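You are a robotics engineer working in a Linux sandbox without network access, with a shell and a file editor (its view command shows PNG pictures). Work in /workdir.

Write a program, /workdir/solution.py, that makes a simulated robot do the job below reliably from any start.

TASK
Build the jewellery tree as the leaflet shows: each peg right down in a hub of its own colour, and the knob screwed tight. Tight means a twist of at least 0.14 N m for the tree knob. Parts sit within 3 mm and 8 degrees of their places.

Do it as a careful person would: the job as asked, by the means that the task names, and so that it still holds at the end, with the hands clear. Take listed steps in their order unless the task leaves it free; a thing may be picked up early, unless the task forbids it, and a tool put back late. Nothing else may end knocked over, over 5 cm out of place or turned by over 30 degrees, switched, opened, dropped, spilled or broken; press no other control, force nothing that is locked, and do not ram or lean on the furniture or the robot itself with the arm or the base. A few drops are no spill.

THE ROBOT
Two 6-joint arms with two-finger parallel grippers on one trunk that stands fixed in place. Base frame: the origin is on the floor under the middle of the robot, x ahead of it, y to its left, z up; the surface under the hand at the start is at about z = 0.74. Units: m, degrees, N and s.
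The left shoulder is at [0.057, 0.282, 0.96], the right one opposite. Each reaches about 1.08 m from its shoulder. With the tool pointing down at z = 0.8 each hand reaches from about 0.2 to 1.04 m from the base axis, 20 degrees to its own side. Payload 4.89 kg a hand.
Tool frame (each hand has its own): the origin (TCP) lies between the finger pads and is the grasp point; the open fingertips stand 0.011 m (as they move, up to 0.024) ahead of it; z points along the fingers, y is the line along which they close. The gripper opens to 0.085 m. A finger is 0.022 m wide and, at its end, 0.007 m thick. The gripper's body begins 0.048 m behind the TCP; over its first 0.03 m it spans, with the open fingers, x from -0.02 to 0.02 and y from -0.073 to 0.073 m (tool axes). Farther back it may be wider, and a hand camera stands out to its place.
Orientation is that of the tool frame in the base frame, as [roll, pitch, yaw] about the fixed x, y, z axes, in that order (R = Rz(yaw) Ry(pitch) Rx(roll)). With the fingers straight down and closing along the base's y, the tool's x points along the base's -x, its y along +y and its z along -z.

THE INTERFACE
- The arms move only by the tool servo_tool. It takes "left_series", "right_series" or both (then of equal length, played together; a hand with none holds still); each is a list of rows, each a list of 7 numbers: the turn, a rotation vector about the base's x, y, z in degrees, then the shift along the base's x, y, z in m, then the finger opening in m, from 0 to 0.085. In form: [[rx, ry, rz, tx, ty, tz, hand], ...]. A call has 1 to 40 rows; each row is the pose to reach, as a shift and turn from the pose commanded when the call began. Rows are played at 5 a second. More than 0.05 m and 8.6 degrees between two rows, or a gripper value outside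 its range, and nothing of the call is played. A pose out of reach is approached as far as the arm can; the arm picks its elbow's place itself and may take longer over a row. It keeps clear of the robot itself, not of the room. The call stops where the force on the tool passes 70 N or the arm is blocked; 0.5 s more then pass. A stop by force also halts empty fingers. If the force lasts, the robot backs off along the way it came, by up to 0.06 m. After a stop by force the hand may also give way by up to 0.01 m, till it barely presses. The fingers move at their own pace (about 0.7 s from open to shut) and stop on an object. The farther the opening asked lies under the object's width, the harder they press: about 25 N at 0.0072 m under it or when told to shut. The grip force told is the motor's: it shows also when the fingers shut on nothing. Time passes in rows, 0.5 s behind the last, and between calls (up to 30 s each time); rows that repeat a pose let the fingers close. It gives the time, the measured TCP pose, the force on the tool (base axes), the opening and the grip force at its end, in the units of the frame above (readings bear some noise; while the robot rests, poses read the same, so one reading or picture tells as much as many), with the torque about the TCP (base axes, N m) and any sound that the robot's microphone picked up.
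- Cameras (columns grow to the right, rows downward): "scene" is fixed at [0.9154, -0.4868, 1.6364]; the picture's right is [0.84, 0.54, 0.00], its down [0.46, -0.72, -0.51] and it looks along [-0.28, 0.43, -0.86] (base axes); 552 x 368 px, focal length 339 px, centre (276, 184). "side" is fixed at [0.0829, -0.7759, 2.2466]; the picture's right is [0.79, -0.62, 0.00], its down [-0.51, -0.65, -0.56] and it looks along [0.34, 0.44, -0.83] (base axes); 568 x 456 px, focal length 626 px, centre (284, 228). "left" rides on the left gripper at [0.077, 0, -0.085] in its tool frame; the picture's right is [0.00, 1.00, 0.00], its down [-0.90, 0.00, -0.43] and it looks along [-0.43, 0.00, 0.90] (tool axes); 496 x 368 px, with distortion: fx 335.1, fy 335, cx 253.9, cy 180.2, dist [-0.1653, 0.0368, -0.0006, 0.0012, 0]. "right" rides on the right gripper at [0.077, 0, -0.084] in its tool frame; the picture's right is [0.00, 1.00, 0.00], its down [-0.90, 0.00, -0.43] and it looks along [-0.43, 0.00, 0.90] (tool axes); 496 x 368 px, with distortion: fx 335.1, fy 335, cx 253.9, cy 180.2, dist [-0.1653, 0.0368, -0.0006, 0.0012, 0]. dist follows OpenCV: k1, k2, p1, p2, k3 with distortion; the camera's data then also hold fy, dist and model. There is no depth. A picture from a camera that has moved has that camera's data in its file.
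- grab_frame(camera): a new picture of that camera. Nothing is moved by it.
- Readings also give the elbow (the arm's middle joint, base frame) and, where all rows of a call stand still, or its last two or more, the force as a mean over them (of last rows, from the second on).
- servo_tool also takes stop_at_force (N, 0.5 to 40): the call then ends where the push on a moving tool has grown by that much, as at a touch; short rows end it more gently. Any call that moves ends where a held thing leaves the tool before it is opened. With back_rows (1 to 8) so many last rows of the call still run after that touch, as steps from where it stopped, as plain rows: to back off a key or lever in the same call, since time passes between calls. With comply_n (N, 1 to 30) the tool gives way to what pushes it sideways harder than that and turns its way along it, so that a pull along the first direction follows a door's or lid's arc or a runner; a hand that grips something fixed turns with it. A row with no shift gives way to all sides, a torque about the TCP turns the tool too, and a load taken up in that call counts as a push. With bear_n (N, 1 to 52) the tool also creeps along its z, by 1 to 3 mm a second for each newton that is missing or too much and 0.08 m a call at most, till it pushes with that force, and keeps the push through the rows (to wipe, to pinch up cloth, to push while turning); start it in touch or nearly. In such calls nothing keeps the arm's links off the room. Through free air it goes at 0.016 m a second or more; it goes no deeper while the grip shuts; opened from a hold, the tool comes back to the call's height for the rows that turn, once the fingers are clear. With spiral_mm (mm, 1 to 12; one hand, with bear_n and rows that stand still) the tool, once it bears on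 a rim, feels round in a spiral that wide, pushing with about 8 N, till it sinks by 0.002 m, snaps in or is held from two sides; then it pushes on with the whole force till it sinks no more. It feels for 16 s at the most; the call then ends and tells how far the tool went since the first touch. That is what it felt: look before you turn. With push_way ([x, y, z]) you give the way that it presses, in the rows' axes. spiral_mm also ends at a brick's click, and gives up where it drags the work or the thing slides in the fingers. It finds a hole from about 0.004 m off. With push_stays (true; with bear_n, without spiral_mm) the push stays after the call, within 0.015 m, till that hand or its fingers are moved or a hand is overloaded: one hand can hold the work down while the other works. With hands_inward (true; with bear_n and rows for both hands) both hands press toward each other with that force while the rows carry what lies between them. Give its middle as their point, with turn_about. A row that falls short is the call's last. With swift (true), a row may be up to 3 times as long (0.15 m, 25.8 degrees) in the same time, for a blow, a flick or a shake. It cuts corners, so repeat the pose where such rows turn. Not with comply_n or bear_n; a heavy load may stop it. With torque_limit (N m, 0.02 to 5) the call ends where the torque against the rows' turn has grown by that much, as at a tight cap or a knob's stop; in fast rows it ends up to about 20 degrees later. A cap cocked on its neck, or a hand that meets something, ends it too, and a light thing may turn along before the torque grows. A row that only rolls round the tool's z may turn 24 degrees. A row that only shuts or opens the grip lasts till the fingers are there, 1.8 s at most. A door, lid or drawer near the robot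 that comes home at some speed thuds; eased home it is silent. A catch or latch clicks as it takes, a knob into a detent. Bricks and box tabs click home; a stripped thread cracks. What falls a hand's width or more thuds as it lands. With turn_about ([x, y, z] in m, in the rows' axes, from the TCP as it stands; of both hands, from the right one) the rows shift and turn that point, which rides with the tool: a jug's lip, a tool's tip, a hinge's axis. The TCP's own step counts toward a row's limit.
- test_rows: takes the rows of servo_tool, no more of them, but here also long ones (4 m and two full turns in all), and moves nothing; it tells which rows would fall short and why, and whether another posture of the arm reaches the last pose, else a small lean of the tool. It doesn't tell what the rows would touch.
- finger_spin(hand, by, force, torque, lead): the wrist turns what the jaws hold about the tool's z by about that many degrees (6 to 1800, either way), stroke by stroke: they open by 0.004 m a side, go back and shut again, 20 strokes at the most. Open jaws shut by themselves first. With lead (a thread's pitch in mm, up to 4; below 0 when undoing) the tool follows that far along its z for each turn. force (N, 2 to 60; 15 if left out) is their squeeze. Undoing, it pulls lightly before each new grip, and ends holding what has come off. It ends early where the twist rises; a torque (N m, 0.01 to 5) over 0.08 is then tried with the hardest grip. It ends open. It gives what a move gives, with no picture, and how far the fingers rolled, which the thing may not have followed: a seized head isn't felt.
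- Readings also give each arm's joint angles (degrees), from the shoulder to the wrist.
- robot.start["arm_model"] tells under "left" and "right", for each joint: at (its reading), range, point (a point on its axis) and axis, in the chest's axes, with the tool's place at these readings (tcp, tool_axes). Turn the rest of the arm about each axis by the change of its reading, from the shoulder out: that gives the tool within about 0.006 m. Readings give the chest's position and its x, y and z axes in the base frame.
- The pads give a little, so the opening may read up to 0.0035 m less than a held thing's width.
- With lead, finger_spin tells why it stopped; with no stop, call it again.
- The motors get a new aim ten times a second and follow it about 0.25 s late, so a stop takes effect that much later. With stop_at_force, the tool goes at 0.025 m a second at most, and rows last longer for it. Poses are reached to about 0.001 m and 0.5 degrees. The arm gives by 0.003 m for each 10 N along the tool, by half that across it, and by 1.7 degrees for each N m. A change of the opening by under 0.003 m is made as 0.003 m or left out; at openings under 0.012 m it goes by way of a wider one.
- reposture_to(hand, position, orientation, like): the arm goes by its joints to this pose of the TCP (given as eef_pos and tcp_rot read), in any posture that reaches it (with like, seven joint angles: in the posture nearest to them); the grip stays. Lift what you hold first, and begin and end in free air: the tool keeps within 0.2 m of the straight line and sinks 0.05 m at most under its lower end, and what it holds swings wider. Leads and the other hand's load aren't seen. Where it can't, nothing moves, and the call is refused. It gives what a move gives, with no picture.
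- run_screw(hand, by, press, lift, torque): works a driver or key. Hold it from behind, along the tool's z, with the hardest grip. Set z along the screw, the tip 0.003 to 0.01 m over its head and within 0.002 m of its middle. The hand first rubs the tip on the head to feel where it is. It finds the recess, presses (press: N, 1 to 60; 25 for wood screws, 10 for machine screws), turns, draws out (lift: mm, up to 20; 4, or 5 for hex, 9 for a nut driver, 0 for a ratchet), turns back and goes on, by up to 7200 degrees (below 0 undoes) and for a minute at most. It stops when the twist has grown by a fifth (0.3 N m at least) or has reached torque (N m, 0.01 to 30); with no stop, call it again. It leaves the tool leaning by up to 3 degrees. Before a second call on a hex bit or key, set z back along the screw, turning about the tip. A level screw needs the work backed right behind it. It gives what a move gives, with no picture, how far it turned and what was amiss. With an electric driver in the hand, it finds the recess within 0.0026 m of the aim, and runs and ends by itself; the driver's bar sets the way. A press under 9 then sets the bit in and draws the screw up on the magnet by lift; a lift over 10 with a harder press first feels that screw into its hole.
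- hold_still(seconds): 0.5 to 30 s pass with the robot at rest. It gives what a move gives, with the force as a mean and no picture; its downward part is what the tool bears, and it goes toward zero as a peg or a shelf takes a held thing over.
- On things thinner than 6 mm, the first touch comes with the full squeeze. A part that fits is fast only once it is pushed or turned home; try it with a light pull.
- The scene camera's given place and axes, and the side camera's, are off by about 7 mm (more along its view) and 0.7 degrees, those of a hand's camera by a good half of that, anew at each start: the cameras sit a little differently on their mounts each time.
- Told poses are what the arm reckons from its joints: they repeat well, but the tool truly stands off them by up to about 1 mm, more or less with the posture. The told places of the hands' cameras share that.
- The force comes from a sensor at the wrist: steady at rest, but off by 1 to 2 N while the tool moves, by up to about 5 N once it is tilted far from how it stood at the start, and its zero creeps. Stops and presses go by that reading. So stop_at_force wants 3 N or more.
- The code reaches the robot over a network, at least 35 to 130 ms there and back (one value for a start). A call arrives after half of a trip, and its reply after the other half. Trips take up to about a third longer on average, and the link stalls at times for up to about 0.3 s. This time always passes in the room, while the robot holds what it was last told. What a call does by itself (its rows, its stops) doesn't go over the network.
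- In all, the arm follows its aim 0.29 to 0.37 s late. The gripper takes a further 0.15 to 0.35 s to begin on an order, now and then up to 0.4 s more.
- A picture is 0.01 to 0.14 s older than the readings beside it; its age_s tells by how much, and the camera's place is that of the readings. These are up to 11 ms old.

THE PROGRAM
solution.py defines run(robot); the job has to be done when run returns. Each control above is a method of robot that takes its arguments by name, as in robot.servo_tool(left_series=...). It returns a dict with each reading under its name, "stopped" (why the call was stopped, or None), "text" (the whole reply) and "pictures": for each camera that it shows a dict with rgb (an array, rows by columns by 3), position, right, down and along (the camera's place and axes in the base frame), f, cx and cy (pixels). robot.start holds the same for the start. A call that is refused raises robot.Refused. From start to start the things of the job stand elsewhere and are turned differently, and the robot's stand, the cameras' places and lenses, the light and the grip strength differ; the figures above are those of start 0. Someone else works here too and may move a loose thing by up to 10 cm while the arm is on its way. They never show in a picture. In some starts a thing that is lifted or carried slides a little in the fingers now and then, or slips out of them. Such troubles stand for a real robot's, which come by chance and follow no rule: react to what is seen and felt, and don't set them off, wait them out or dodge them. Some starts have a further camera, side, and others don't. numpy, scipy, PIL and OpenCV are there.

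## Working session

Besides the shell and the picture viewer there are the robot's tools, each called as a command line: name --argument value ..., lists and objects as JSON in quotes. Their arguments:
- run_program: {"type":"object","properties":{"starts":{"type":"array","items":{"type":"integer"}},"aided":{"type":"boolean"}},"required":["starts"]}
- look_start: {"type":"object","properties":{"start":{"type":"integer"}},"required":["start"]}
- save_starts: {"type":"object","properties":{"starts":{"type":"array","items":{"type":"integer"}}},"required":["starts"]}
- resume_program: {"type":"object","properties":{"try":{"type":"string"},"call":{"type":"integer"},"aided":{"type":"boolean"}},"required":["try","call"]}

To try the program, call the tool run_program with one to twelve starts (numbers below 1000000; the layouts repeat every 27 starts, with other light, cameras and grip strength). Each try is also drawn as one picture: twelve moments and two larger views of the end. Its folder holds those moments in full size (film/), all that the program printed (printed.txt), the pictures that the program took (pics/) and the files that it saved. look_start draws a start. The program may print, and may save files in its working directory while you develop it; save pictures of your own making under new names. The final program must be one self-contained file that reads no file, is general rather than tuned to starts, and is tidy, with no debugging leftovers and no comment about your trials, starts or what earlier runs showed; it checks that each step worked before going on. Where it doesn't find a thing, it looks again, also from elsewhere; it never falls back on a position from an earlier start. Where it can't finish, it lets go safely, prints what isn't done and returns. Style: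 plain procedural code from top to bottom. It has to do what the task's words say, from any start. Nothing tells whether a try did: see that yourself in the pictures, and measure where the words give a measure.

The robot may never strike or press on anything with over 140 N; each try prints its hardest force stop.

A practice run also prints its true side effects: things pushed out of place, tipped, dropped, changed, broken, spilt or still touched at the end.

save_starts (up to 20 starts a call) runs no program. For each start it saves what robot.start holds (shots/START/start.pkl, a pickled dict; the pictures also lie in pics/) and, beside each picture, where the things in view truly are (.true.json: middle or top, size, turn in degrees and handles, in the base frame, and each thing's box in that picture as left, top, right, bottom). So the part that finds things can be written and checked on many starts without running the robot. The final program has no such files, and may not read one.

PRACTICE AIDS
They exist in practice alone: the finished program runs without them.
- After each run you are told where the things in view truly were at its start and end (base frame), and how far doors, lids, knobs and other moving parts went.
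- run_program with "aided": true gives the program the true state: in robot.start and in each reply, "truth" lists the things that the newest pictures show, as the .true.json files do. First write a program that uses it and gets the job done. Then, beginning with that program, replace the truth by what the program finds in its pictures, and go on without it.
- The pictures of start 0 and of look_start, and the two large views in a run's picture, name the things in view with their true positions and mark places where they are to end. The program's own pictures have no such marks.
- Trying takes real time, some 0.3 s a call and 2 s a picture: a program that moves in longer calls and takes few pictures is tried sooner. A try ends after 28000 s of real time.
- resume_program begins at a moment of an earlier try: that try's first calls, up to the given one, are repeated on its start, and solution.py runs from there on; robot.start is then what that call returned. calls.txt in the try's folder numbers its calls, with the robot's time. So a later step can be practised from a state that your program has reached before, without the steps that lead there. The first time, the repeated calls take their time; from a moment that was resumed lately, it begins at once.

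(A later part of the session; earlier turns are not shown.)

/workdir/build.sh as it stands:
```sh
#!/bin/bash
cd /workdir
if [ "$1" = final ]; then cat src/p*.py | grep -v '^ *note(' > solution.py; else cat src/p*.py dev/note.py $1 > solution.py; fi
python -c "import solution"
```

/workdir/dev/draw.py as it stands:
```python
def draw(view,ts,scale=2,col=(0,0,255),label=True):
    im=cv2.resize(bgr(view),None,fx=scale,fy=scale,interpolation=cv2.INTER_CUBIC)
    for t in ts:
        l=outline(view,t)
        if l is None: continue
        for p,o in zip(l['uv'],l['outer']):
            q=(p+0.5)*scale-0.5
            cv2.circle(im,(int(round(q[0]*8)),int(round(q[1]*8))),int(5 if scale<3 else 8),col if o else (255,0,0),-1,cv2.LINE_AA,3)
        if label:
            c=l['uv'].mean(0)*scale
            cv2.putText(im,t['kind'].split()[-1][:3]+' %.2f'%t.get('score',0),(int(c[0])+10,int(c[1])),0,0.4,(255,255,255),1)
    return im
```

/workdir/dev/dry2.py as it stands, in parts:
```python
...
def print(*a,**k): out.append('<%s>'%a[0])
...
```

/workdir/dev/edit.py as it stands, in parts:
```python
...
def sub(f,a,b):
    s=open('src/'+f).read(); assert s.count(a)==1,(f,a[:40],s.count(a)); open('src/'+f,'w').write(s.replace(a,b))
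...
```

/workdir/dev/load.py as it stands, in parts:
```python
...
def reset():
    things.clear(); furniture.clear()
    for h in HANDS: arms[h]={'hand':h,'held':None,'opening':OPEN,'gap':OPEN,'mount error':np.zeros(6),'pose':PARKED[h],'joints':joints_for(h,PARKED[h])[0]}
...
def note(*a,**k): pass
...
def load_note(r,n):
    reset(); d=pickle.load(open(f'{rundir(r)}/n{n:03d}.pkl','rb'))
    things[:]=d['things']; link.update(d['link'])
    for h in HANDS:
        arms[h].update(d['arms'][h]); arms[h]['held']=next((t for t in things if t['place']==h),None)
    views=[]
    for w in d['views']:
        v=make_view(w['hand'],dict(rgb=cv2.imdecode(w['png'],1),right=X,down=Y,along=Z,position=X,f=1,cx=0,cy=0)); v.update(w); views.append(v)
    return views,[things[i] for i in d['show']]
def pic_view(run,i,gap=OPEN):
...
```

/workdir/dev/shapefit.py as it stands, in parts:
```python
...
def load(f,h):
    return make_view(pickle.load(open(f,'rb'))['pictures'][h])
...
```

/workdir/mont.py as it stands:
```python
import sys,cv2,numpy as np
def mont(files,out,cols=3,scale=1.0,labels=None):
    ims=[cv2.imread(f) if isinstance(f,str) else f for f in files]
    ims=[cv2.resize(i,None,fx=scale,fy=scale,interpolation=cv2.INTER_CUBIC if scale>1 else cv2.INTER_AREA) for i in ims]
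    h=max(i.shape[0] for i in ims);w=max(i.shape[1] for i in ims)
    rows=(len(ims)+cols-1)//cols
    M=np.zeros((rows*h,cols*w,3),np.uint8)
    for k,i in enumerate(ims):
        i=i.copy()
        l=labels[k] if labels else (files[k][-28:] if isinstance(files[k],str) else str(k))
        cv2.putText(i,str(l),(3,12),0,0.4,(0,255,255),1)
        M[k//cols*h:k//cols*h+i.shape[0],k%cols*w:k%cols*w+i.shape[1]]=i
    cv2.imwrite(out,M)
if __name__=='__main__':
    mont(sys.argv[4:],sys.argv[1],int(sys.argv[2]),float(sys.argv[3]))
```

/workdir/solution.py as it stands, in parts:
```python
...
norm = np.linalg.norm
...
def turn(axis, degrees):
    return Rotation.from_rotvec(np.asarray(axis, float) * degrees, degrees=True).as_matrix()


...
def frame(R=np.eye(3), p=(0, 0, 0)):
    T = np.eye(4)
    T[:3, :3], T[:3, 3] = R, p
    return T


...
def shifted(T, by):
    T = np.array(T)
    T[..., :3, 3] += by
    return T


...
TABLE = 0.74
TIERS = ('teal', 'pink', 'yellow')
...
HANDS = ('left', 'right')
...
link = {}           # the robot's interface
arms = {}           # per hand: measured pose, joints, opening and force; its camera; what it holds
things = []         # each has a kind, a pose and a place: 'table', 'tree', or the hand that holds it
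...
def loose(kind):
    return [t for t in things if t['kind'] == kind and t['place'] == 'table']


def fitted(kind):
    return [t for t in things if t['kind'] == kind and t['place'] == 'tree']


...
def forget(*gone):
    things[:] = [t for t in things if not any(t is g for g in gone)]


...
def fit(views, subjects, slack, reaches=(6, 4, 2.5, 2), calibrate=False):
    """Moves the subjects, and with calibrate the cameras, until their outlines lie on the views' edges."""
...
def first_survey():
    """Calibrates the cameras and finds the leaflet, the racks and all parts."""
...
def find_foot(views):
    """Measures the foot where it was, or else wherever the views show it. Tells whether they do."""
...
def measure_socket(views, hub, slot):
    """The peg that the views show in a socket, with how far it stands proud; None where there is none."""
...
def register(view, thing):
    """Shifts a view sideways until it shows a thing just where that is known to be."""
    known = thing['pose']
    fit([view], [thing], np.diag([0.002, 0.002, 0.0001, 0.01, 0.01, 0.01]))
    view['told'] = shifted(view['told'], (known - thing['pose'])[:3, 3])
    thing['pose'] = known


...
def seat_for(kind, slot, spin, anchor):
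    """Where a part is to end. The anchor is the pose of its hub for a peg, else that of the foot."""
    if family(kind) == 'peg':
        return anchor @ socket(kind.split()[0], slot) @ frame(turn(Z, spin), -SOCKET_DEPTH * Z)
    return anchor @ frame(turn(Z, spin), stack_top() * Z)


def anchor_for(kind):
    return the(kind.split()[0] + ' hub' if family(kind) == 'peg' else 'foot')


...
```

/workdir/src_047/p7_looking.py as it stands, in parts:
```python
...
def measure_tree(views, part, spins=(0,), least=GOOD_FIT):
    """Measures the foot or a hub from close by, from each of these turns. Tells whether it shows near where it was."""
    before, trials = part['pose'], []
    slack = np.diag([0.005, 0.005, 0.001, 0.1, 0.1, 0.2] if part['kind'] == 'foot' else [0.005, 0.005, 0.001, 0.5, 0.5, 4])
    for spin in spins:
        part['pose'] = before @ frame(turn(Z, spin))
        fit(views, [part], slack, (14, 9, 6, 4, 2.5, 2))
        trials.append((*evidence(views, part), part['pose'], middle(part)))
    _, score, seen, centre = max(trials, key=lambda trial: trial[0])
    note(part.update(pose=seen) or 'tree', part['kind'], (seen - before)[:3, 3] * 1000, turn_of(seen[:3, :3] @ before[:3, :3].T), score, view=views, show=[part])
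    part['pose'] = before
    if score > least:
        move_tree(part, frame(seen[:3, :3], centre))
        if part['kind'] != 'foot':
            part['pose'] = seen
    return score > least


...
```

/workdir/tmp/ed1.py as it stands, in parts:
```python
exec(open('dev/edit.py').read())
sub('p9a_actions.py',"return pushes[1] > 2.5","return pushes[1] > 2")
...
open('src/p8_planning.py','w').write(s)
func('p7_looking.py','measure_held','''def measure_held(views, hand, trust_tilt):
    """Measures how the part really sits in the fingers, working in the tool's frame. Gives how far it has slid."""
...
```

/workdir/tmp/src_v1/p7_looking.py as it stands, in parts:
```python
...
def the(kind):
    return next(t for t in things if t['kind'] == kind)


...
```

View /workdir/tmp/a.png

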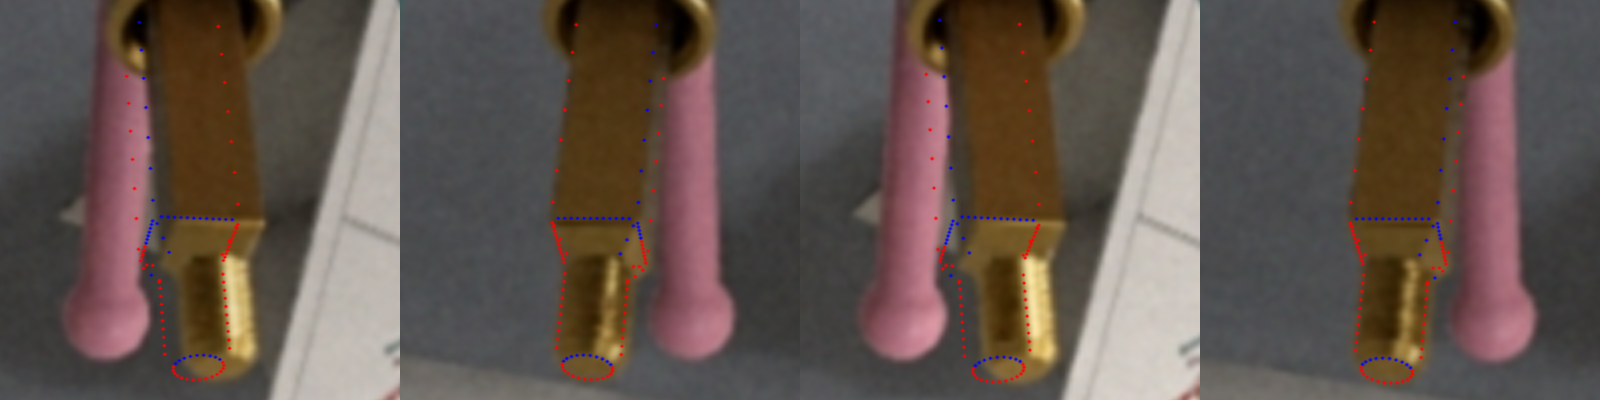

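```bash
cd /workdir && cat > /tmp/ed.py <<'EOF'
exec(open('dev/edit.py').read())
sub('p7_looking.py', '''    for spin in spins:
        part['pose'] = before @ frame(turn(Z, spin))
        fit(views, [part], slack, (14, 9, 6, 4, 2.5, 2))
''', '''    for spin, wide in itertools.product(spins, ((14, 9), ())):      # a wide search alone may take a glint for an edge
        part['pose'] = before @ frame(turn(Z, spin))
        fit(views, [part], slack, (*wide, 6, 4, 2.5, 2))
''')
EOF
python /tmp/ed.py && cat > /tmp/w.py <<'EOF'
exec(open('/workdir/dev/load.py').read())
R='047_start126'
for pair in ((492,494),(516,518),(562,564),(609,611),(701,703),(713,715)):
    reset(); things[:],M,link['worktop']=pickle.load(open('tmp/s126.pkl','rb'))
    for h in HANDS: arms[h]['mount error']=M[h]
    foot=the('foot'); print(pair,measure_tree([pic_view(R,i,0.039) for i in pair],foot),foot['pose'][:2,3]*1000)
import re
worst=[];n=0
for run in ('035_start125','035_start141','033_start115'):
    for l in open(f'runs/{run}/log.txt',errors='ignore'):
        m=re.search(r'tree (foot|\w+ hub) \[(\S+) (\S+) (\S+)\].*#(\d+)',l)
        if m:
            views,show=load_note(run,int(m[5])); p=show[0]; old=p['pose']
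            p['pose']=shifted(old,-np.array([float(m[k]) for k in (2,3,4)])/1000)
            ok=measure_tree(views,p,least=0.5); n+=1; worst.append((round(norm((p['pose']-old)[:2,3])*1000,2),bool(ok),run,m[5]))
print(n,sum(w[1] for w in worst),sorted(worst)[-4:])
EOF
python /tmp/w.py; ./build.sh final && cp solution.py tmp/final_048.py && awk 'length>126' solution.py; diff tmp/final_047.py solution.py
```

```text
(492, 494) True [705.627 -29.572]
(516, 518) True [705.942 -29.356]
(562, 564) True [705.484 -29.572]
(609, 611) True [705.464 -29.527]
(701, 703) True [705.493 -29.619]
(713, 715) True [705.27 -29.48]
78 78 [(np.float64(0.31), True, '033_start115', '095'), (np.float64(0.31), True, '035_start141', '018'), (np.float64(0.32), True, '035_start125', '041'), (np.float64(0.33), True, '035_start141', '045')]
1180c1180
<     for spin in spins:
---
>     for spin, wide in itertools.product(spins, ((14, 9), ())):      # a wide search alone may take a glint for an edge
1182c1182
<         fit(views, [part], slack, (14, 9, 6, 4, 2.5, 2))
---
>         fit(views, [part], slack, (*wide, 6, 4, 2.5, 2))
```

run_program --starts '[136,137,138,139,140,142,143,144,145,146]'

```text
start 136: the program ran to its end; ended at 1380 s after 659 calls; force stops 0; side effects: none; picture: runs/048_start136/film.png
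truly, at the start (base frame, m): marble tree foot middle [0.781, 0.088, 0.874], turned -105.0 degrees; ring dish middle [0.594, 0.19, 0.752], turned -90.0 degrees; brass spacer middle [0.568, 0.023, 0.758], turned 102.0 degrees; teal tree peg middle [0.611, 0.408, 0.759], turned -66.0 degrees; teal tree peg middle [0.628, 0.367, 0.759], turned -66.0 degrees; teal tree peg middle [0.644, 0.331, 0.759], turned -66.0 degrees; teal tree peg middle [0.662, 0.291, 0.759], turned -66.0 degrees; teal tree hub middle [0.757, -0.067, 0.757], turned -166.0 degrees; brass spacer middle [0.689, -0.316, 0.758], turned -151.0 degrees; pink tree peg middle [0.844, 0.377, 0.759], turned -109.0 degrees; pink tree peg middle [0.83, 0.337, 0.759], turned -109.0 degrees; pink tree peg middle [0.816, 0.295, 0.759], turned -109.0 degrees; pink tree peg middle [0.801, 0.256, 0.759], turned -109.0 degrees; pink tree hub middle [0.764, -0.2, 0.757], turned 36.0 degrees; brass spacer middle [0.711, -0.402, 0.758], turned 157.0 degrees; yellow tree peg middle [0.669, -0.098, 0.759], turned -99.0 degrees
truly, at the end (base frame, m): marble tree foot middle [0.661, 0.062, 0.874], turned -105.0 degrees; ring dish middle [0.661, 0.061, 0.774], turned -110.0 degrees; brass spacer middle [0.66, 0.062, 0.804], turned 91.0 degrees; teal tree peg middle [0.71, 0.09, 0.867], turned -75.0 degrees; teal tree peg middle [0.689, 0.012, 0.867], turned -165.0 degrees; teal tree peg middle [0.632, 0.111, 0.867], turned -8.0 degrees; teal tree peg middle [0.611, 0.033, 0.867], turned 112.0 degrees; teal tree hub middle [0.66, 0.062, 0.839], turned 165.0 degrees; brass spacer middle [0.662, 0.062, 0.874], turned -150.0 degrees; pink tree peg middle [0.673, 0.109, 0.931], turned -75.0 degrees; pink tree peg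 middle [0.708, 0.049, 0.931], turned -72.0 degrees; pink tree peg middle [0.612, 0.074, 0.931], turned 84.0 degrees; pink tree peg middle [0.647, 0.014, 0.931], turned 174.0 degrees; pink tree hub middle [0.66, 0.062, 0.909], turned 75.0 degrees; brass spacer middle [0.66, 0.062, 0.944], turned 157.0 degrees; yellow tree peg middle [0.624, 0.041, 0.994], turned 129.0 degrees
The tree is built.

start 137: the program ran to its end; ended at 1388 s after 660 calls; force stops 0; side effects: none; picture: runs/048_start137/film.png
truly, at the start (base frame, m): marble tree foot middle [0.598, -0.073, 0.874], turned -84.0 degrees; ring dish middle [0.583, 0.092, 0.752], turned -13.0 degrees; brass spacer middle [0.936, -0.197, 0.758], turned 170.0 degrees; teal tree peg middle [0.625, 0.324, 0.759], turned -87.0 degrees; teal tree peg middle [0.626, 0.279, 0.759], turned -87.0 degrees; teal tree peg middle [0.628, 0.24, 0.759], turned -87.0 degrees; teal tree peg middle [0.63, 0.196, 0.759], turned -87.0 degrees; teal tree hub middle [0.913, -0.107, 0.757], turned -105.0 degrees; brass spacer middle [0.773, -0.047, 0.758], turned -64.0 degrees; pink tree peg middle [0.756, 0.282, 0.759], turned -76.0 degrees; pink tree peg middle [0.767, 0.241, 0.759], turned -76.0 degrees; pink tree peg middle [0.778, 0.198, 0.759], turned -76.0 degrees; pink tree peg middle [0.788, 0.158, 0.759], turned -76.0 degrees; pink tree hub middle [0.69, -0.248, 0.757], turned -171.0 degrees; brass spacer middle [0.791, -0.28, 0.758], turned -135.0 degrees; yellow tree peg middle [0.588, -0.296, 0.759], turned -112.0 degrees
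truly, at the end (base frame, m): marble tree foot middle [0.598, -0.074, 0.874], turned -84.0 degrees; ring dish middle [0.598, -0.074, 0.774], turned 81.0 degrees; brass spacer middle [0.598, -0.074, 0.804], turned -93.0 degrees; teal tree peg middle [0.642, -0.11, 0.867], turned -125.0 degrees; teal tree peg middle [0.562, -0.118, 0.867], turned 154.0 degrees; teal tree peg middle [0.634, -0.03, 0.867], turned -61.0 degrees; teal tree peg middle [0.554, -0.038, 0.867], turned 35.0 degrees; teal tree hub middle [0.598, -0.074, 0.839], turned -84.0 degrees; brass spacer middle [0.598, -0.073, 0.944], turned -75.0 degrees; pink tree peg middle [0.603, -0.123, 0.931], turned 179.0 degrees; pink tree peg middle [0.593, -0.024, 0.93], turned -5.0 degrees; pink tree peg middle [0.549, -0.079, 0.931], turned 103.0 degrees; pink tree peg middle [0.647, -0.069, 0.931], turned -76.0 degrees; pink tree hub middle [0.598, -0.074, 0.909], turned -175.0 degrees; brass spacer middle [0.598, -0.074, 0.874], turned -55.0 degrees; yellow tree peg middle [0.571, -0.106, 0.994], turned 149.0 degrees
The yellow peg did not go into its place; lining it up again.
The tree is built.

start 138: the program ran to its end; ended at 1744 s after 763 calls; force stops 0; side effects: none; picture: runs/048_start138/film.png
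truly, at the start (base frame, m): marble tree foot middle [0.795, 0.08, 0.874], turned -88.0 degrees; ring dish middle [0.624, -0.041, 0.752], turned 34.0 degrees; brass spacer middle [0.63, -0.263, 0.758], turned -86.0 degrees; teal tree peg middle [0.67, 0.291, 0.759], turned -105.0 degrees; teal tree peg middle [0.659, 0.248, 0.759], turned -105.0 degrees; teal tree peg middle [0.648, 0.21, 0.759], turned -105.0 degrees; teal tree peg middle [0.637, 0.167, 0.759], turned -105.0 degrees; teal tree hub middle [0.885, -0.181, 0.757], turned -152.0 degrees; brass spacer middle [0.818, -0.066, 0.758], turned -24.0 degrees; pink tree peg middle [0.884, 0.374, 0.759], turned -86.0 degrees; pink tree peg middle [0.887, 0.332, 0.759], turned -86.0 degrees; pink tree peg middle [0.89, 0.288, 0.759], turned -86.0 degrees; pink tree peg middle [0.893, 0.246, 0.759], turned -86.0 degrees; pink tree hub middle [0.748, -0.149, 0.757], turned -70.0 degrees; brass spacer middle [0.629, -0.14, 0.758], turned -6.0 degrees; yellow tree peg middle [0.711, -0.27, 0.759], turned -84.0 degrees
truly, at the end (base frame, m): marble tree foot middle [0.702, 0.026, 0.874], turned -87.0 degrees; ring dish middle [0.702, 0.026, 0.774], turned -52.0 degrees; brass spacer middle [0.702, 0.026, 0.874], turned -171.0 degrees; teal tree peg middle [0.74, 0.069, 0.867], turned -59.0 degrees; teal tree peg middle [0.659, 0.064, 0.867], turned 46.0 degrees; teal tree peg middle [0.664, -0.017, 0.867], turned 159.0 degrees; teal tree peg middle [0.745, -0.012, 0.867], turned -128.0 degrees; teal tree hub middle [0.702, 0.026, 0.839], turned -176.0 degrees; brass spacer middle [0.702, 0.025, 0.944], turned 26.0 degrees; pink tree peg middle [0.699, 0.075, 0.931], turned -50.0 degrees; pink tree peg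 middle [0.705, -0.024, 0.931], turned -144.0 degrees; pink tree peg middle [0.751, 0.029, 0.931], turned -100.0 degrees; pink tree peg middle [0.652, 0.023, 0.931], turned 111.0 degrees; pink tree hub middle [0.702, 0.026, 0.909], turned -87.0 degrees; brass spacer middle [0.702, 0.025, 0.804], turned -88.0 degrees; yellow tree peg middle [0.73, 0.057, 0.994], turned -33.0 degrees
A yellow peg stands 4 mm proud; pushing it home.
The tree is built.

start 139: the program ran to its end; ended at 1590 s after 718 calls; force stops 0; side effects: none; picture: runs/048_start139/film.png
truly, at the start (base frame, m): marble tree foot middle [0.75, -0.139, 0.874], turned -83.0 degrees; ring dish middle [0.605, -0.211, 0.752], turned 1.0 degrees; brass spacer middle [0.582, -0.105, 0.758], turned -164.0 degrees; teal tree peg middle [0.589, 0.226, 0.759], turned -64.0 degrees; teal tree peg middle [0.608, 0.186, 0.759], turned -64.0 degrees; teal tree peg middle [0.626, 0.15, 0.759], turned -64.0 degrees; teal tree peg middle [0.645, 0.11, 0.759], turned -64.0 degrees; teal tree hub middle [0.846, -0.275, 0.757], turned -95.0 degrees; brass spacer middle [0.678, -0.034, 0.758], turned 51.0 degrees; pink tree peg middle [0.836, 0.271, 0.759], turned -121.0 degrees; pink tree peg middle [0.815, 0.235, 0.759], turned -121.0 degrees; pink tree peg middle [0.792, 0.197, 0.759], turned -121.0 degrees; pink tree peg middle [0.771, 0.161, 0.759], turned -121.0 degrees; pink tree hub middle [0.763, -0.346, 0.757], turned -93.0 degrees; brass spacer middle [0.863, -0.083, 0.758], turned -166.0 degrees; yellow tree peg middle [0.631, -0.336, 0.759], turned -96.0 degrees
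truly, at the end (base frame, m): marble tree foot middle [0.62, -0.14, 0.874], turned -82.0 degrees; ring dish middle [0.619, -0.14, 0.774], turned -81.0 degrees; brass spacer middle [0.619, -0.14, 0.804], turned 114.0 degrees; teal tree peg middle [0.665, -0.174, 0.867], turned -147.0 degrees; teal tree peg middle [0.584, -0.185, 0.867], turned 166.0 degrees; teal tree peg middle [0.574, -0.105, 0.867], turned 24.0 degrees; teal tree peg middle [0.654, -0.095, 0.867], turned -46.0 degrees; teal tree hub middle [0.619, -0.14, 0.839], turned -83.0 degrees; brass spacer middle [0.619, -0.14, 0.944], turned -10.0 degrees; pink tree peg middle [0.613, -0.091, 0.931], turned -22.0 degrees; pink tree peg middle [0.57, -0.147, 0.931], turned 120.0 degrees; pink tree peg middle [0.669, -0.133, 0.931], turned -73.0 degrees; pink tree peg middle [0.626, -0.189, 0.931], turned -164.0 degrees; pink tree hub middle [0.619, -0.14, 0.909], turned -172.0 degrees; brass spacer middle [0.619, -0.139, 0.874], turned 141.0 degrees; yellow tree peg middle [0.653, -0.166, 0.994], turned 166.0 degrees
The teal peg did not go into its place; lining it up again.
The tree is built.

start 140: the program ran to its end; ended at 1501 s after 690 calls; force stops 0; side effects: none; picture: runs/048_start140/film.png
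truly, at the start (base frame, m): marble tree foot middle [0.845, 0.055, 0.874], turned 142.0 degrees; ring dish middle [0.669, -0.039, 0.752], turned -93.0 degrees; brass spacer middle [0.632, 0.184, 0.758], turned 60.0 degrees; teal tree peg middle [0.744, 0.474, 0.759], turned -101.0 degrees; teal tree peg middle [0.735, 0.43, 0.759], turned -101.0 degrees; teal tree peg middle [0.728, 0.391, 0.759], turned -101.0 degrees; teal tree peg middle [0.719, 0.348, 0.759], turned -101.0 degrees; teal tree hub middle [0.799, -0.107, 0.757], turned -10.0 degrees; brass spacer middle [1.006, -0.161, 0.758], turned 169.0 degrees; pink tree peg middle [0.863, 0.41, 0.759], turned -76.0 degrees; pink tree peg middle [0.873, 0.369, 0.759], turned -76.0 degrees; pink tree peg middle [0.883, 0.326, 0.759], turned -76.0 degrees; pink tree peg middle [0.893, 0.285, 0.759], turned -76.0 degrees; pink tree hub middle [0.857, -0.237, 0.757], turned -112.0 degrees; brass spacer middle [0.671, 0.046, 0.758], turned 36.0 degrees; yellow tree peg middle [0.654, -0.191, 0.759], turned -98.0 degrees
truly, at the end (base frame, m): marble tree foot middle [0.701, 0.022, 0.874], turned 142.0 degrees; ring dish middle [0.7, 0.023, 0.774], turned -132.0 degrees; brass spacer middle [0.7, 0.023, 0.874], turned 22.0 degrees; teal tree peg middle [0.643, 0.019, 0.867], turned 68.0 degrees; teal tree peg middle [0.697, 0.08, 0.867], turned 0.0 degrees; teal tree peg middle [0.705, -0.034, 0.867], turned -159.0 degrees; teal tree peg middle [0.757, 0.027, 0.867], turned -110.0 degrees; teal tree hub middle [0.7, 0.023, 0.839], turned -41.0 degrees; brass spacer middle [0.701, 0.023, 0.944], turned 131.0 degrees; pink tree peg middle [0.739, -0.009, 0.931], turned 130.0 degrees; pink tree peg middle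 [0.669, -0.016, 0.931], turned 169.0 degrees; pink tree peg middle [0.662, 0.054, 0.931], turned 64.0 degrees; pink tree peg middle [0.732, 0.061, 0.931], turned -72.0 degrees; pink tree hub middle [0.701, 0.023, 0.909], turned -129.0 degrees; brass spacer middle [0.701, 0.022, 0.804], turned -5.0 degrees; yellow tree peg middle [0.659, 0.018, 0.994], turned 109.0 degrees
The tree is built.

start 142: the program ran to its end; ended at 1599 s after 703 calls; force stops 0; side effects: none; picture: runs/048_start142/film.png
truly, at the start (base frame, m): marble tree foot middle [0.787, 0.165, 0.874], turned 0.0 degrees; ring dish middle [0.952, -0.033, 0.752], turned 60.0 degrees; brass spacer middle [0.811, -0.016, 0.758], turned 163.0 degrees; teal tree peg middle [0.699, 0.43, 0.759], turned -71.0 degrees; teal tree peg middle [0.714, 0.388, 0.759], turned -71.0 degrees; teal tree peg middle [0.727, 0.351, 0.759], turned -71.0 degrees; teal tree peg middle [0.742, 0.309, 0.759], turned -71.0 degrees; teal tree hub middle [0.727, -0.044, 0.757], turned 156.0 degrees; brass spacer middle [0.663, -0.161, 0.758], turned 159.0 degrees; pink tree peg middle [0.897, 0.452, 0.759], turned -76.0 degrees; pink tree peg middle [0.907, 0.411, 0.759], turned -76.0 degrees; pink tree peg middle [0.918, 0.369, 0.759], turned -76.0 degrees; pink tree peg middle [0.928, 0.328, 0.759], turned -76.0 degrees; pink tree hub middle [0.892, -0.175, 0.757], turned 90.0 degrees; brass spacer middle [0.697, 0.021, 0.758], turned 110.0 degrees; yellow tree peg middle [0.64, -0.226, 0.759], turned -74.0 degrees
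truly, at the end (base frame, m): marble tree foot middle [0.681, 0.14, 0.874], turned 1.0 degrees; ring dish middle [0.681, 0.141, 0.774], turned 39.0 degrees; brass spacer middle [0.681, 0.141, 0.804], turned 75.0 degrees; teal tree peg middle [0.64, 0.18, 0.867], turned 0.0 degrees; teal tree peg middle [0.722, 0.1, 0.867], turned -142.0 degrees; teal tree peg middle [0.721, 0.181, 0.867], turned -58.0 degrees; teal tree peg middle [0.641, 0.099, 0.867], turned 126.0 degrees; teal tree hub middle [0.681, 0.14, 0.839], turned 91.0 degrees; brass spacer middle [0.681, 0.141, 0.874], turned 70.0 degrees; pink tree peg middle [0.631, 0.14, 0.931], turned 24.0 degrees; pink tree peg middle [0.73, 0.142, 0.931], turned -69.0 degrees; pink tree peg middle [0.682, 0.091, 0.931], turned -133.0 degrees; pink tree peg middle [0.68, 0.19, 0.931], turned -29.0 degrees; pink tree hub middle [0.681, 0.141, 0.909], turned 91.0 degrees; brass spacer middle [0.681, 0.14, 0.944], turned 163.0 degrees; yellow tree peg middle [0.71, 0.17, 0.994], turned -27.0 degrees
The tree is built.

start 143: the program ran to its end; ended at 1466 s after 669 calls; force stops 0; side effects: none; picture: runs/048_start143/film.png
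truly, at the start (base frame, m): marble tree foot middle [0.833, 0.052, 0.874], turned -88.0 degrees; ring dish middle [0.681, 0.184, 0.752], turned -180.0 degrees; brass spacer middle [0.628, -0.141, 0.758], turned 28.0 degrees; teal tree peg middle [0.646, 0.402, 0.759], turned -93.0 degrees; teal tree peg middle [0.643, 0.358, 0.759], turned -93.0 degrees; teal tree peg middle [0.641, 0.318, 0.759], turned -93.0 degrees; teal tree peg middle [0.638, 0.274, 0.759], turned -93.0 degrees; teal tree hub middle [0.961, -0.1, 0.757], turned 24.0 degrees; brass spacer middle [0.734, -0.068, 0.758], turned -14.0 degrees; pink tree peg middle [0.882, 0.449, 0.759], turned -67.0 degrees; pink tree peg middle [0.898, 0.411, 0.759], turned -67.0 degrees; pink tree peg middle [0.915, 0.37, 0.759], turned -67.0 degrees; pink tree peg middle [0.931, 0.331, 0.759], turned -67.0 degrees; pink tree hub middle [0.869, -0.253, 0.757], turned 129.0 degrees; brass spacer middle [0.821, -0.151, 0.758], turned 65.0 degrees; yellow tree peg middle [0.661, -0.204, 0.759], turned -70.0 degrees
truly, at the end (base frame, m): marble tree foot middle [0.645, 0.06, 0.874], turned -87.0 degrees; ring dish middle [0.644, 0.06, 0.774], turned -177.0 degrees; brass spacer middle [0.644, 0.061, 0.804], turned 30.0 degrees; teal tree peg middle [0.602, 0.098, 0.867], turned 24.0 degrees; teal tree peg middle [0.682, 0.103, 0.867], turned -45.0 degrees; teal tree peg middle [0.607, 0.018, 0.867], turned 125.0 degrees; teal tree peg middle [0.687, 0.023, 0.867], turned -120.0 degrees; teal tree hub middle [0.644, 0.06, 0.839], turned 4.0 degrees; brass spacer middle [0.644, 0.06, 0.944], turned -28.0 degrees; pink tree peg middle [0.642, 0.11, 0.931], turned -56.0 degrees; pink tree peg middle [0.595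, 0.058, 0.931], turned 125.0 degrees; pink tree peg middle [0.694, 0.063, 0.931], turned -112.0 degrees; pink tree peg middle [0.647, 0.011, 0.931], turned -117.0 degrees; pink tree hub middle [0.644, 0.06, 0.909], turned -177.0 degrees; brass spacer middle [0.645, 0.06, 0.874], turned 68.0 degrees; yellow tree peg middle [0.674, 0.091, 0.994], turned -26.0 degrees
The tree is built.

start 144: the program ran to its end; ended at 1431 s after 683 calls; force stops 0; side effects: none; picture: runs/048_start144/film.png
truly, at the start (base frame, m): marble tree foot middle [0.79, 0.096, 0.874], turned -106.0 degrees; ring dish middle [0.626, 0.093, 0.752], turned -131.0 degrees; brass spacer middle [0.943, -0.067, 0.758], turned -78.0 degrees; teal tree peg middle [0.615, 0.411, 0.759], turned -90.0 degrees; teal tree peg middle [0.615, 0.367, 0.759], turned -90.0 degrees; teal tree peg middle [0.615, 0.327, 0.759], turned -90.0 degrees; teal tree peg middle [0.615, 0.283, 0.759], turned -90.0 degrees; teal tree hub middle [0.868, -0.042, 0.757], turned -52.0 degrees; brass spacer middle [0.703, -0.034, 0.758], turned -118.0 degrees; pink tree peg middle [0.79, 0.451, 0.759], turned -104.0 degrees; pink tree peg middle [0.78, 0.41, 0.759], turned -104.0 degrees; pink tree peg middle [0.769, 0.367, 0.759], turned -104.0 degrees; pink tree peg middle [0.759, 0.327, 0.759], turned -104.0 degrees; pink tree hub middle [0.731, -0.183, 0.757], turned -77.0 degrees; brass spacer middle [0.838, 0.221, 0.758], turned 155.0 degrees; yellow tree peg middle [0.624, -0.072, 0.759], turned -94.0 degrees
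truly, at the end (base frame, m): marble tree foot middle [0.641, 0.104, 0.874], turned -107.0 degrees; ring dish middle [0.641, 0.104, 0.774], turned -58.0 degrees; brass spacer middle [0.641, 0.104, 0.804], turned -2.0 degrees; teal tree peg middle [0.668, 0.054, 0.867], turned -171.0 degrees; teal tree peg middle [0.59, 0.077, 0.867], turned 115.0 degrees; teal tree peg middle [0.614, 0.155, 0.867], turned 13.0 degrees; teal tree peg middle [0.691, 0.131, 0.867], turned -48.0 degrees; teal tree hub middle [0.641, 0.104, 0.839], turned -17.0 degrees; brass spacer middle [0.642, 0.104, 0.944], turned -48.0 degrees; pink tree peg middle [0.627, 0.057, 0.931], turned 155.0 degrees; pink tree peg middle [0.594, 0.119, 0.931], turned 64.0 degrees; pink tree peg middle [0.655, 0.152, 0.931], turned -8.0 degrees; pink tree peg middle [0.688, 0.09, 0.931], turned -123.0 degrees; pink tree hub middle [0.641, 0.105, 0.909], turned -107.0 degrees; brass spacer middle [0.641, 0.104, 0.874], turned 78.0 degrees; yellow tree peg middle [0.603, 0.085, 0.994], turned 123.0 degrees
Mishap: the yellow hub slipped out of the right hand.
The tree is built.

start 145: the program ran to its end; ended at 1934 s after 909 calls; force stops 0; side effects: none; picture: runs/048_start145/film.png
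truly, at the start (base frame, m): marble tree foot middle [0.612, -0.035, 0.874], turned 23.0 degrees; ring dish middle [0.572, 0.135, 0.752], turned -116.0 degrees; brass spacer middle [0.902, -0.047, 0.758], turned -45.0 degrees; teal tree peg middle [0.536, 0.396, 0.759], turned -57.0 degrees; teal tree peg middle [0.561, 0.359, 0.759], turned -57.0 degrees; teal tree peg middle [0.583, 0.326, 0.759], turned -57.0 degrees; teal tree peg middle [0.607, 0.289, 0.759], turned -57.0 degrees; teal tree hub middle [0.858, -0.13, 0.757], turned -37.0 degrees; brass spacer middle [0.969, -0.064, 0.758], turned 130.0 degrees; pink tree peg middle [0.776, 0.336, 0.759], turned -74.0 degrees; pink tree peg middle [0.788, 0.296, 0.759], turned -74.0 degrees; pink tree peg middle [0.8, 0.253, 0.759], turned -74.0 degrees; pink tree peg middle [0.812, 0.213, 0.759], turned -74.0 degrees; pink tree hub middle [0.755, -0.128, 0.757], turned -10.0 degrees; brass spacer middle [0.795, -0.284, 0.758], turned -91.0 degrees; yellow tree peg middle [0.564, -0.216, 0.759], turned -60.0 degrees
truly, at the end (base frame, m): marble tree foot middle [0.607, -0.055, 0.874], turned 19.0 degrees; ring dish middle [0.606, -0.056, 0.774], turned -7.0 degrees; brass spacer middle [0.606, -0.055, 0.874], turned -163.0 degrees; teal tree peg middle [0.658, -0.08, 0.867], turned -161.0 degrees; teal tree peg middle [0.581, -0.107, 0.867], turned 174.0 degrees; teal tree peg middle [0.555, -0.03, 0.867], turned 33.0 degrees; teal tree peg middle [0.631, -0.003, 0.867], turned -34.0 degrees; teal tree hub middle [0.606, -0.055, 0.839], turned 19.0 degrees; brass spacer middle [0.606, -0.056, 0.944], turned -152.0 degrees; pink tree peg middle [0.623, -0.102, 0.931], turned 172.0 degrees; pink tree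 peg middle [0.653, -0.039, 0.931], turned -82.0 degrees; pink tree peg middle [0.59, -0.009, 0.931], turned 28.0 degrees; pink tree peg middle [0.56, -0.072, 0.931], turned 137.0 degrees; pink tree hub middle [0.606, -0.055, 0.909], turned 19.0 degrees; brass spacer middle [0.607, -0.056, 0.804], turned 13.0 degrees; yellow tree peg middle [0.569, -0.037, 0.994], turned 70.0 degrees
Mishap: the teal hub slipped out of the right hand.
The pink peg did not go into its place; lining it up again.
A yellow peg stands 11 mm proud; pushing it home.
A yellow peg stands 10 mm proud; pushing it home.
A yellow peg stands 8 mm proud; pushing it home.
Mishap: a yellow peg is not right down.
A yellow peg stands 7 mm proud; pushing it home.
A yellow peg stands 5 mm proud; pushing it home.
The tree is built.

start 146: the program ran to its end; ended at 1463 s after 699 calls; force stops 0; side effects: none; picture: runs/048_start146/film.png
truly, at the start (base frame, m): marble tree foot middle [0.744, 0.083, 0.874], turned -74.0 degrees; ring dish middle [0.583, 0.095, 0.752], turned 77.0 degrees; brass spacer middle [0.889, 0.068, 0.758], turned 155.0 degrees; teal tree peg middle [0.649, 0.464, 0.759], turned -98.0 degrees; teal tree peg middle [0.642, 0.42, 0.759], turned -98.0 degrees; teal tree peg middle [0.636, 0.381, 0.759], turned -98.0 degrees; teal tree peg middle [0.63, 0.337, 0.759], turned -98.0 degrees; teal tree hub middle [0.892, -0.012, 0.757], turned -18.0 degrees; brass spacer middle [0.52, -0.01, 0.758], turned -162.0 degrees; pink tree peg middle [0.814, 0.489, 0.759], turned -101.0 degrees; pink tree peg middle [0.806, 0.448, 0.759], turned -101.0 degrees; pink tree peg middle [0.797, 0.405, 0.759], turned -101.0 degrees; pink tree peg middle [0.789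, 0.364, 0.759], turned -101.0 degrees; pink tree hub middle [0.711, -0.126, 0.757], turned 97.0 degrees; brass spacer middle [0.597, -0.272, 0.758], turned 49.0 degrees; yellow tree peg middle [0.6, -0.072, 0.759], turned -96.0 degrees
truly, at the end (base frame, m): marble tree foot middle [0.642, 0.079, 0.874], turned -74.0 degrees; ring dish middle [0.642, 0.079, 0.774], turned -178.0 degrees; brass spacer middle [0.642, 0.079, 0.944], turned -143.0 degrees; teal tree peg middle [0.614, 0.029, 0.867], turned 133.0 degrees; teal tree peg middle [0.692, 0.051, 0.867], turned -121.0 degrees; teal tree peg middle [0.592, 0.107, 0.867], turned 41.0 degrees; teal tree peg middle [0.67, 0.129, 0.867], turned -30.0 degrees; teal tree hub middle [0.642, 0.079, 0.839], turned -74.0 degrees; brass spacer middle [0.643, 0.079, 0.804], turned 123.0 degrees; pink tree peg middle [0.659, 0.032, 0.931], turned -169.0 degrees; pink tree peg middle [0.595, 0.062, 0.931], turned 101.0 degrees; pink tree peg middle [0.689, 0.095, 0.931], turned -59.0 degrees; pink tree peg middle [0.626, 0.126, 0.931], turned 46.0 degrees; pink tree hub middle [0.642, 0.079, 0.909], turned 19.0 degrees; brass spacer middle [0.642, 0.079, 0.874], turned -26.0 degrees; yellow tree peg middle [0.605, 0.099, 0.994], turned 70.0 degrees
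The pink peg did not go into its place; lining it up again.
The yellow peg did not go into its place; lining it up again.
The tree is built.
```

```bash
cd /workdir && cmp solution.py tmp/final_048.py && echo same && cp -r src src_048 && cat > /tmp/v.py <<'EOF'
exec(open('/workdir/dev/load.py').read())
reset()
def tag(im,s): cv2.putText(im,str(s),(4,16),0,0.55,(255,255,255),2); return im
def reach(f):
    im=cv2.imread(f); lab=cv2.cvtColor(cv2.GaussianBlur(im,(0,0),0.7),cv2.COLOR_BGR2HSV)
    m=((lab[...,0]>19)&(lab[...,0]<32)&(lab[...,1]>135)).astype(np.uint8)
    m=cv2.morphologyEx(m,cv2.MORPH_CLOSE,np.ones((5,5))); n,l,st,_=cv2.connectedComponentsWithStats(m); m=(l==1+st[1:,4].argmax())
    from scipy.ndimage import binary_fill_holes
    d=cv2.distanceTransform(binary_fill_holes(m).astype(np.uint8),cv2.DIST_L2,5); c=np.argwhere(d>d.max()-2).mean(0)
    P=np.argwhere(m)-c; r=norm(P,axis=1); q=np.round(np.arctan2(*P.T)/(np.pi/2))%4
    return [round(float(np.sort(r[q==k])[-6:].mean()),1) for k in range(4)]
A=[];B=[]
for s in (136,137,138,139,140,142,143,144,145,146):
    fs=sorted(glob.glob(f'runs/048_start{s}/pics/*.png'),key=lambda f:int(f.split('/')[-1].split('_')[0]))
    A.append(tag(cv2.resize(cv2.imread(fs[-1]),None,fx=0.8,fy=0.8,interpolation=cv2.INTER_AREA),s))
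    top=[f for f in fs if (d:=json.load(open(f[:-3]+'json')))['along'][2]<-0.995 and abs(d['position'][2]-1.178)<0.003]
    B.append(tag(cv2.resize(cv2.imread(top[-1]),None,fx=0.8,fy=0.8,interpolation=cv2.INTER_AREA),s))
    print(s,reach(top[-2]),reach(top[-1]))
    if s==145: print('   145 over time:',[max(reach(f)) for f in top])
for L,n in ((A,'knobs048'),(B,'tops048')):
    L+= [L[0]*0]*2
    cv2.imwrite(f'tmp/{n}.png',np.vstack([np.hstack(L[i:i+4]) for i in range(0,12,4)]))
EOF
python /tmp/v.py
```

```text
same
136 [139.6, 140.2, 137.9, 138.3] [139.8, 137.8, 138.3, 139.1]
137 [141.5, 140.7, 141.4, 142.0] [141.4, 141.5, 140.9, 141.7]
138 [143.0, 141.1, 141.4, 141.0] [141.7, 141.6, 140.7, 142.9]
139 [143.8, 143.9, 142.4, 143.0] [143.2, 144.4, 143.9, 143.6]
140 [134.4, 133.8, 131.3, 132.9] [133.7, 133.6, 133.4, 132.0]
142 [137.5, 136.8, 137.9, 137.6] [136.8, 138.7, 137.1, 136.6]
143 [134.7, 134.5, 135.2, 134.6] [135.6, 134.6, 134.6, 135.5]
144 [136.6, 139.0, 133.1, 134.7] [135.6, 134.6, 137.0, 132.7]
145 [137.0, 137.9, 138.5, 137.5] [137.5, 138.0, 137.7, 137.8]
   145 over time: [159.6, 160.0, 156.5, 155.1, 153.7, 153.5, 152.8, 152.3, 154.0, 152.7, 147.4, 147.3, 138.5, 138.0]
146 [133.4, 133.1, 133.7, 133.0] [133.4, 133.4, 132.6, 133.7]
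```

View /workdir/tmp/knobs048.png

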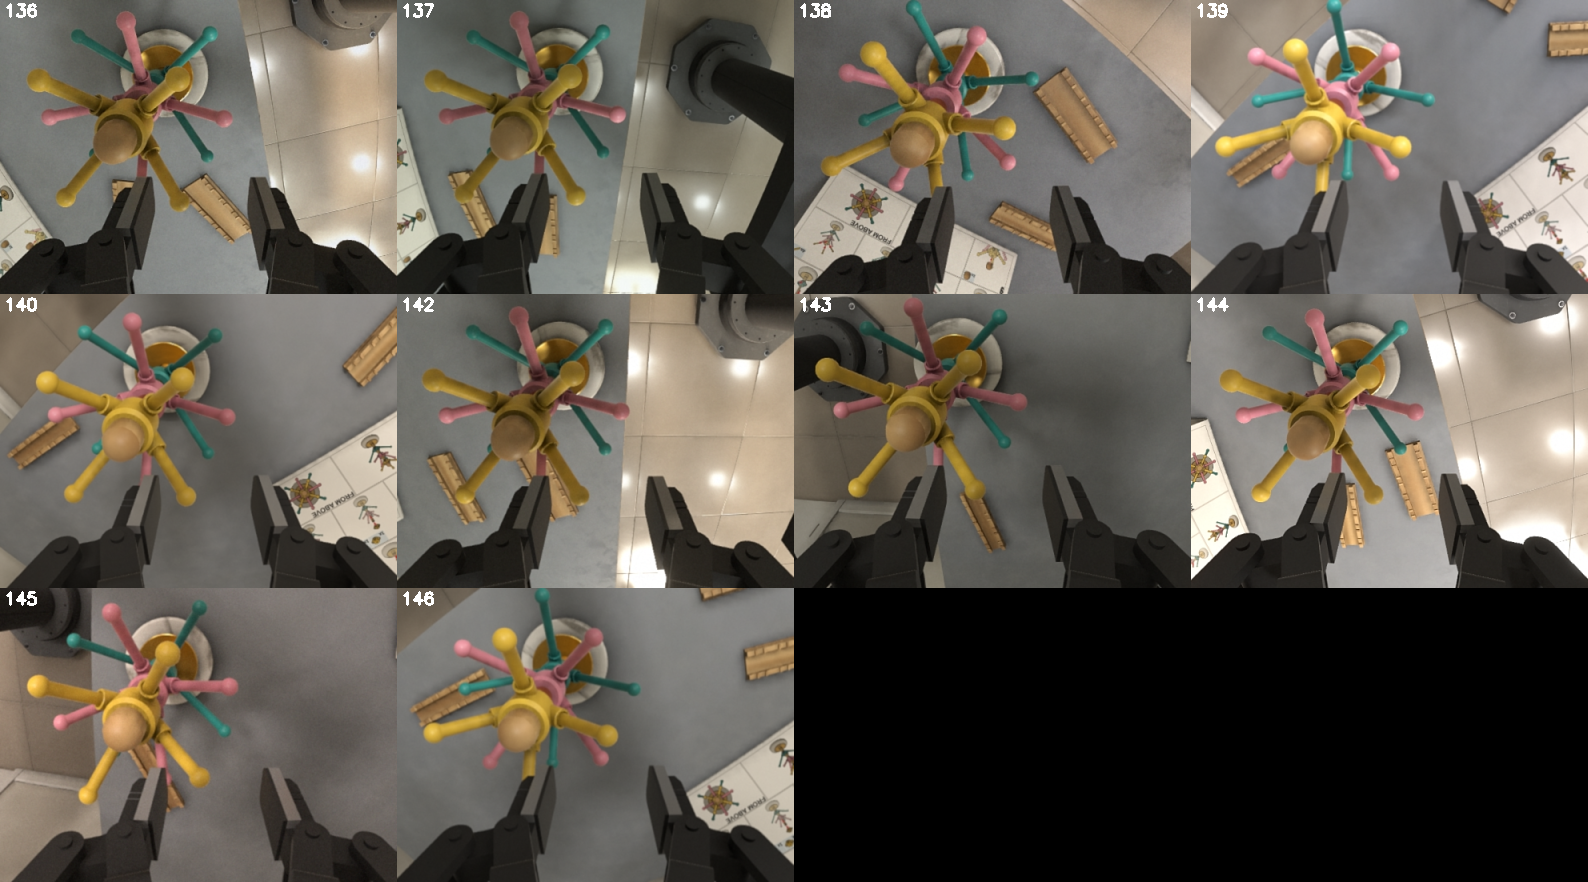

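View /workdir/tmp/tops048.png

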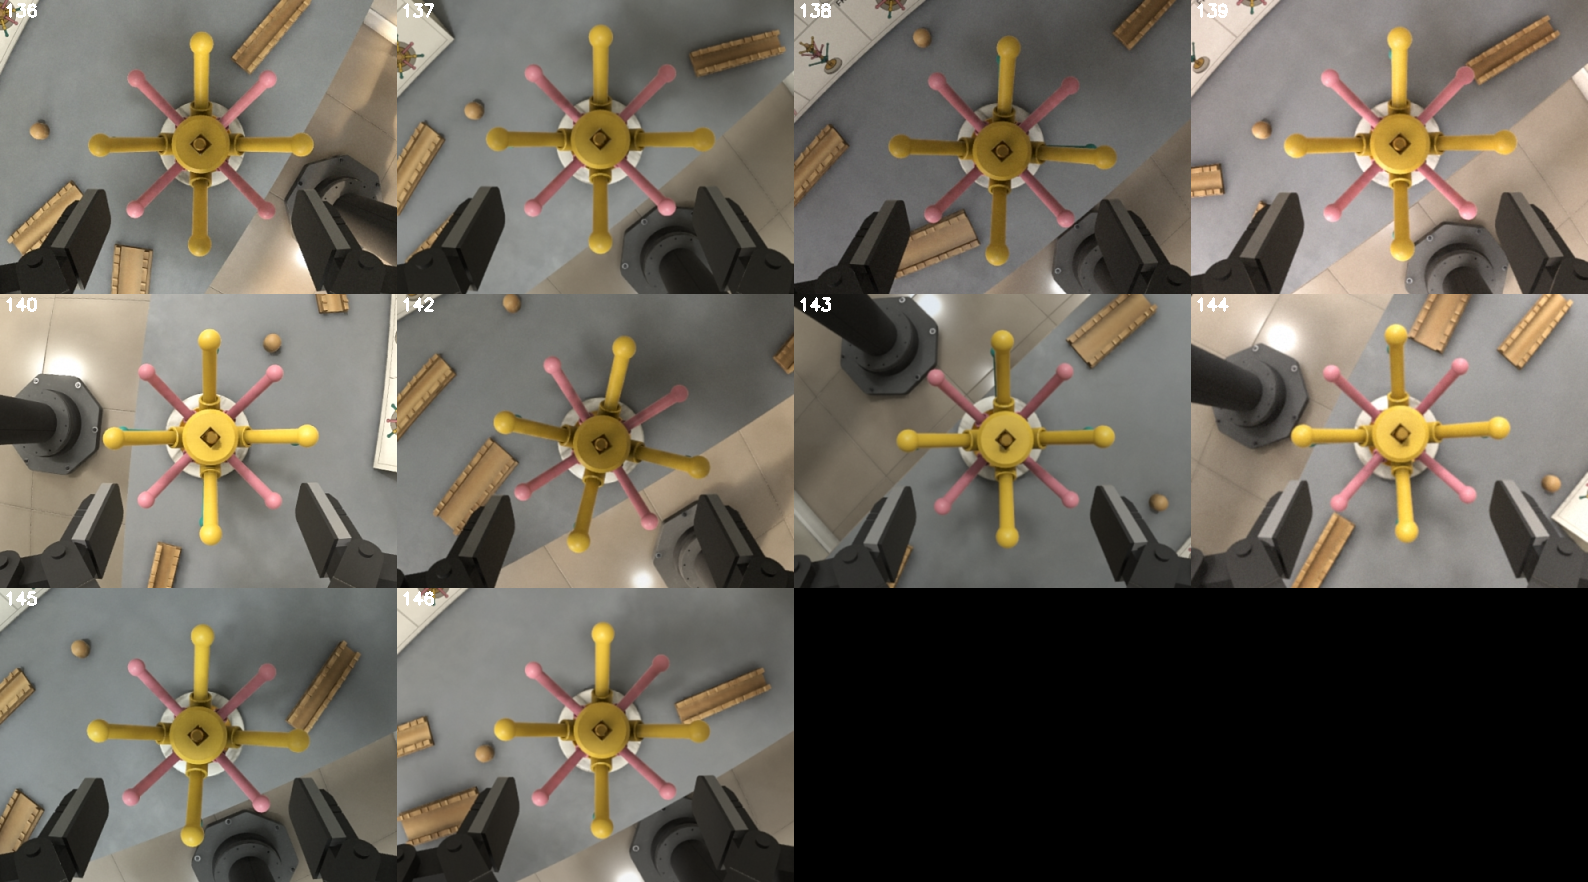

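```bash
cd /workdir && cat > /tmp/v.py <<'EOF'
exec(open('/workdir/dev/load.py').read())
reset(); R='048_start144'
fs=sorted(glob.glob(f'runs/{R}/pics/*.png'),key=lambda f:int(f.split('/')[-1].split('_')[0])); num=lambda f:int(f.split('/')[-1].split('_')[0])
views=[pic_view(R,i) for i in [num(f) for f in fs if num(f)>0][:10]]
def overviews(s): return views
first_survey()
foot=the('foot'); foot['pose']=frame(turn(Z,-107),(0.641,0.104,TABLE))
def put(kind,slot=0):
    t=loose(kind)[0]; t.update(pose=seat_for(kind,slot,0,anchor_for(kind)['pose']),slot=slot); t['place']='tree'
put('dish')
for c in TIERS:
    put('spacer'); put(c+' hub')
    for k in range(4): put(c+' peg',k)
top=[num(f) for f in fs if (d:=json.load(open(f[:-3]+'json')))['along'][2]<-0.995 and abs(d['position'][2]-1.178)<0.003]
V=[pic_view(R,i) for i in top[-2:]]; hub=the('yellow hub')
find_foot(V[:1]); measure_tree(V[:1],hub,least=0.5); register(V[1],hub); forget(*fitted('yellow peg'))
print([round(float(measure_socket(V,hub,k)['proud'])*1000,2) for k in range(4)])
EOF
python /tmp/v.py; cmp solution.py tmp/final_048.py && grep -c "note(\|pickle\|open(" solution.py; grep -n "^import\|^from" solution.py
```

```text
[0.01, -0.04, 0.26, 0.39]
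0
6:import functools
7:import itertools
8:import math
10:import cv2
11:import numpy as np
12:from scipy.ndimage import map_coordinates
13:from scipy.sparse.csgraph import dijkstra
14:from scipy.spatial import cKDTree
15:from scipy.spatial.transform import Rotation
```

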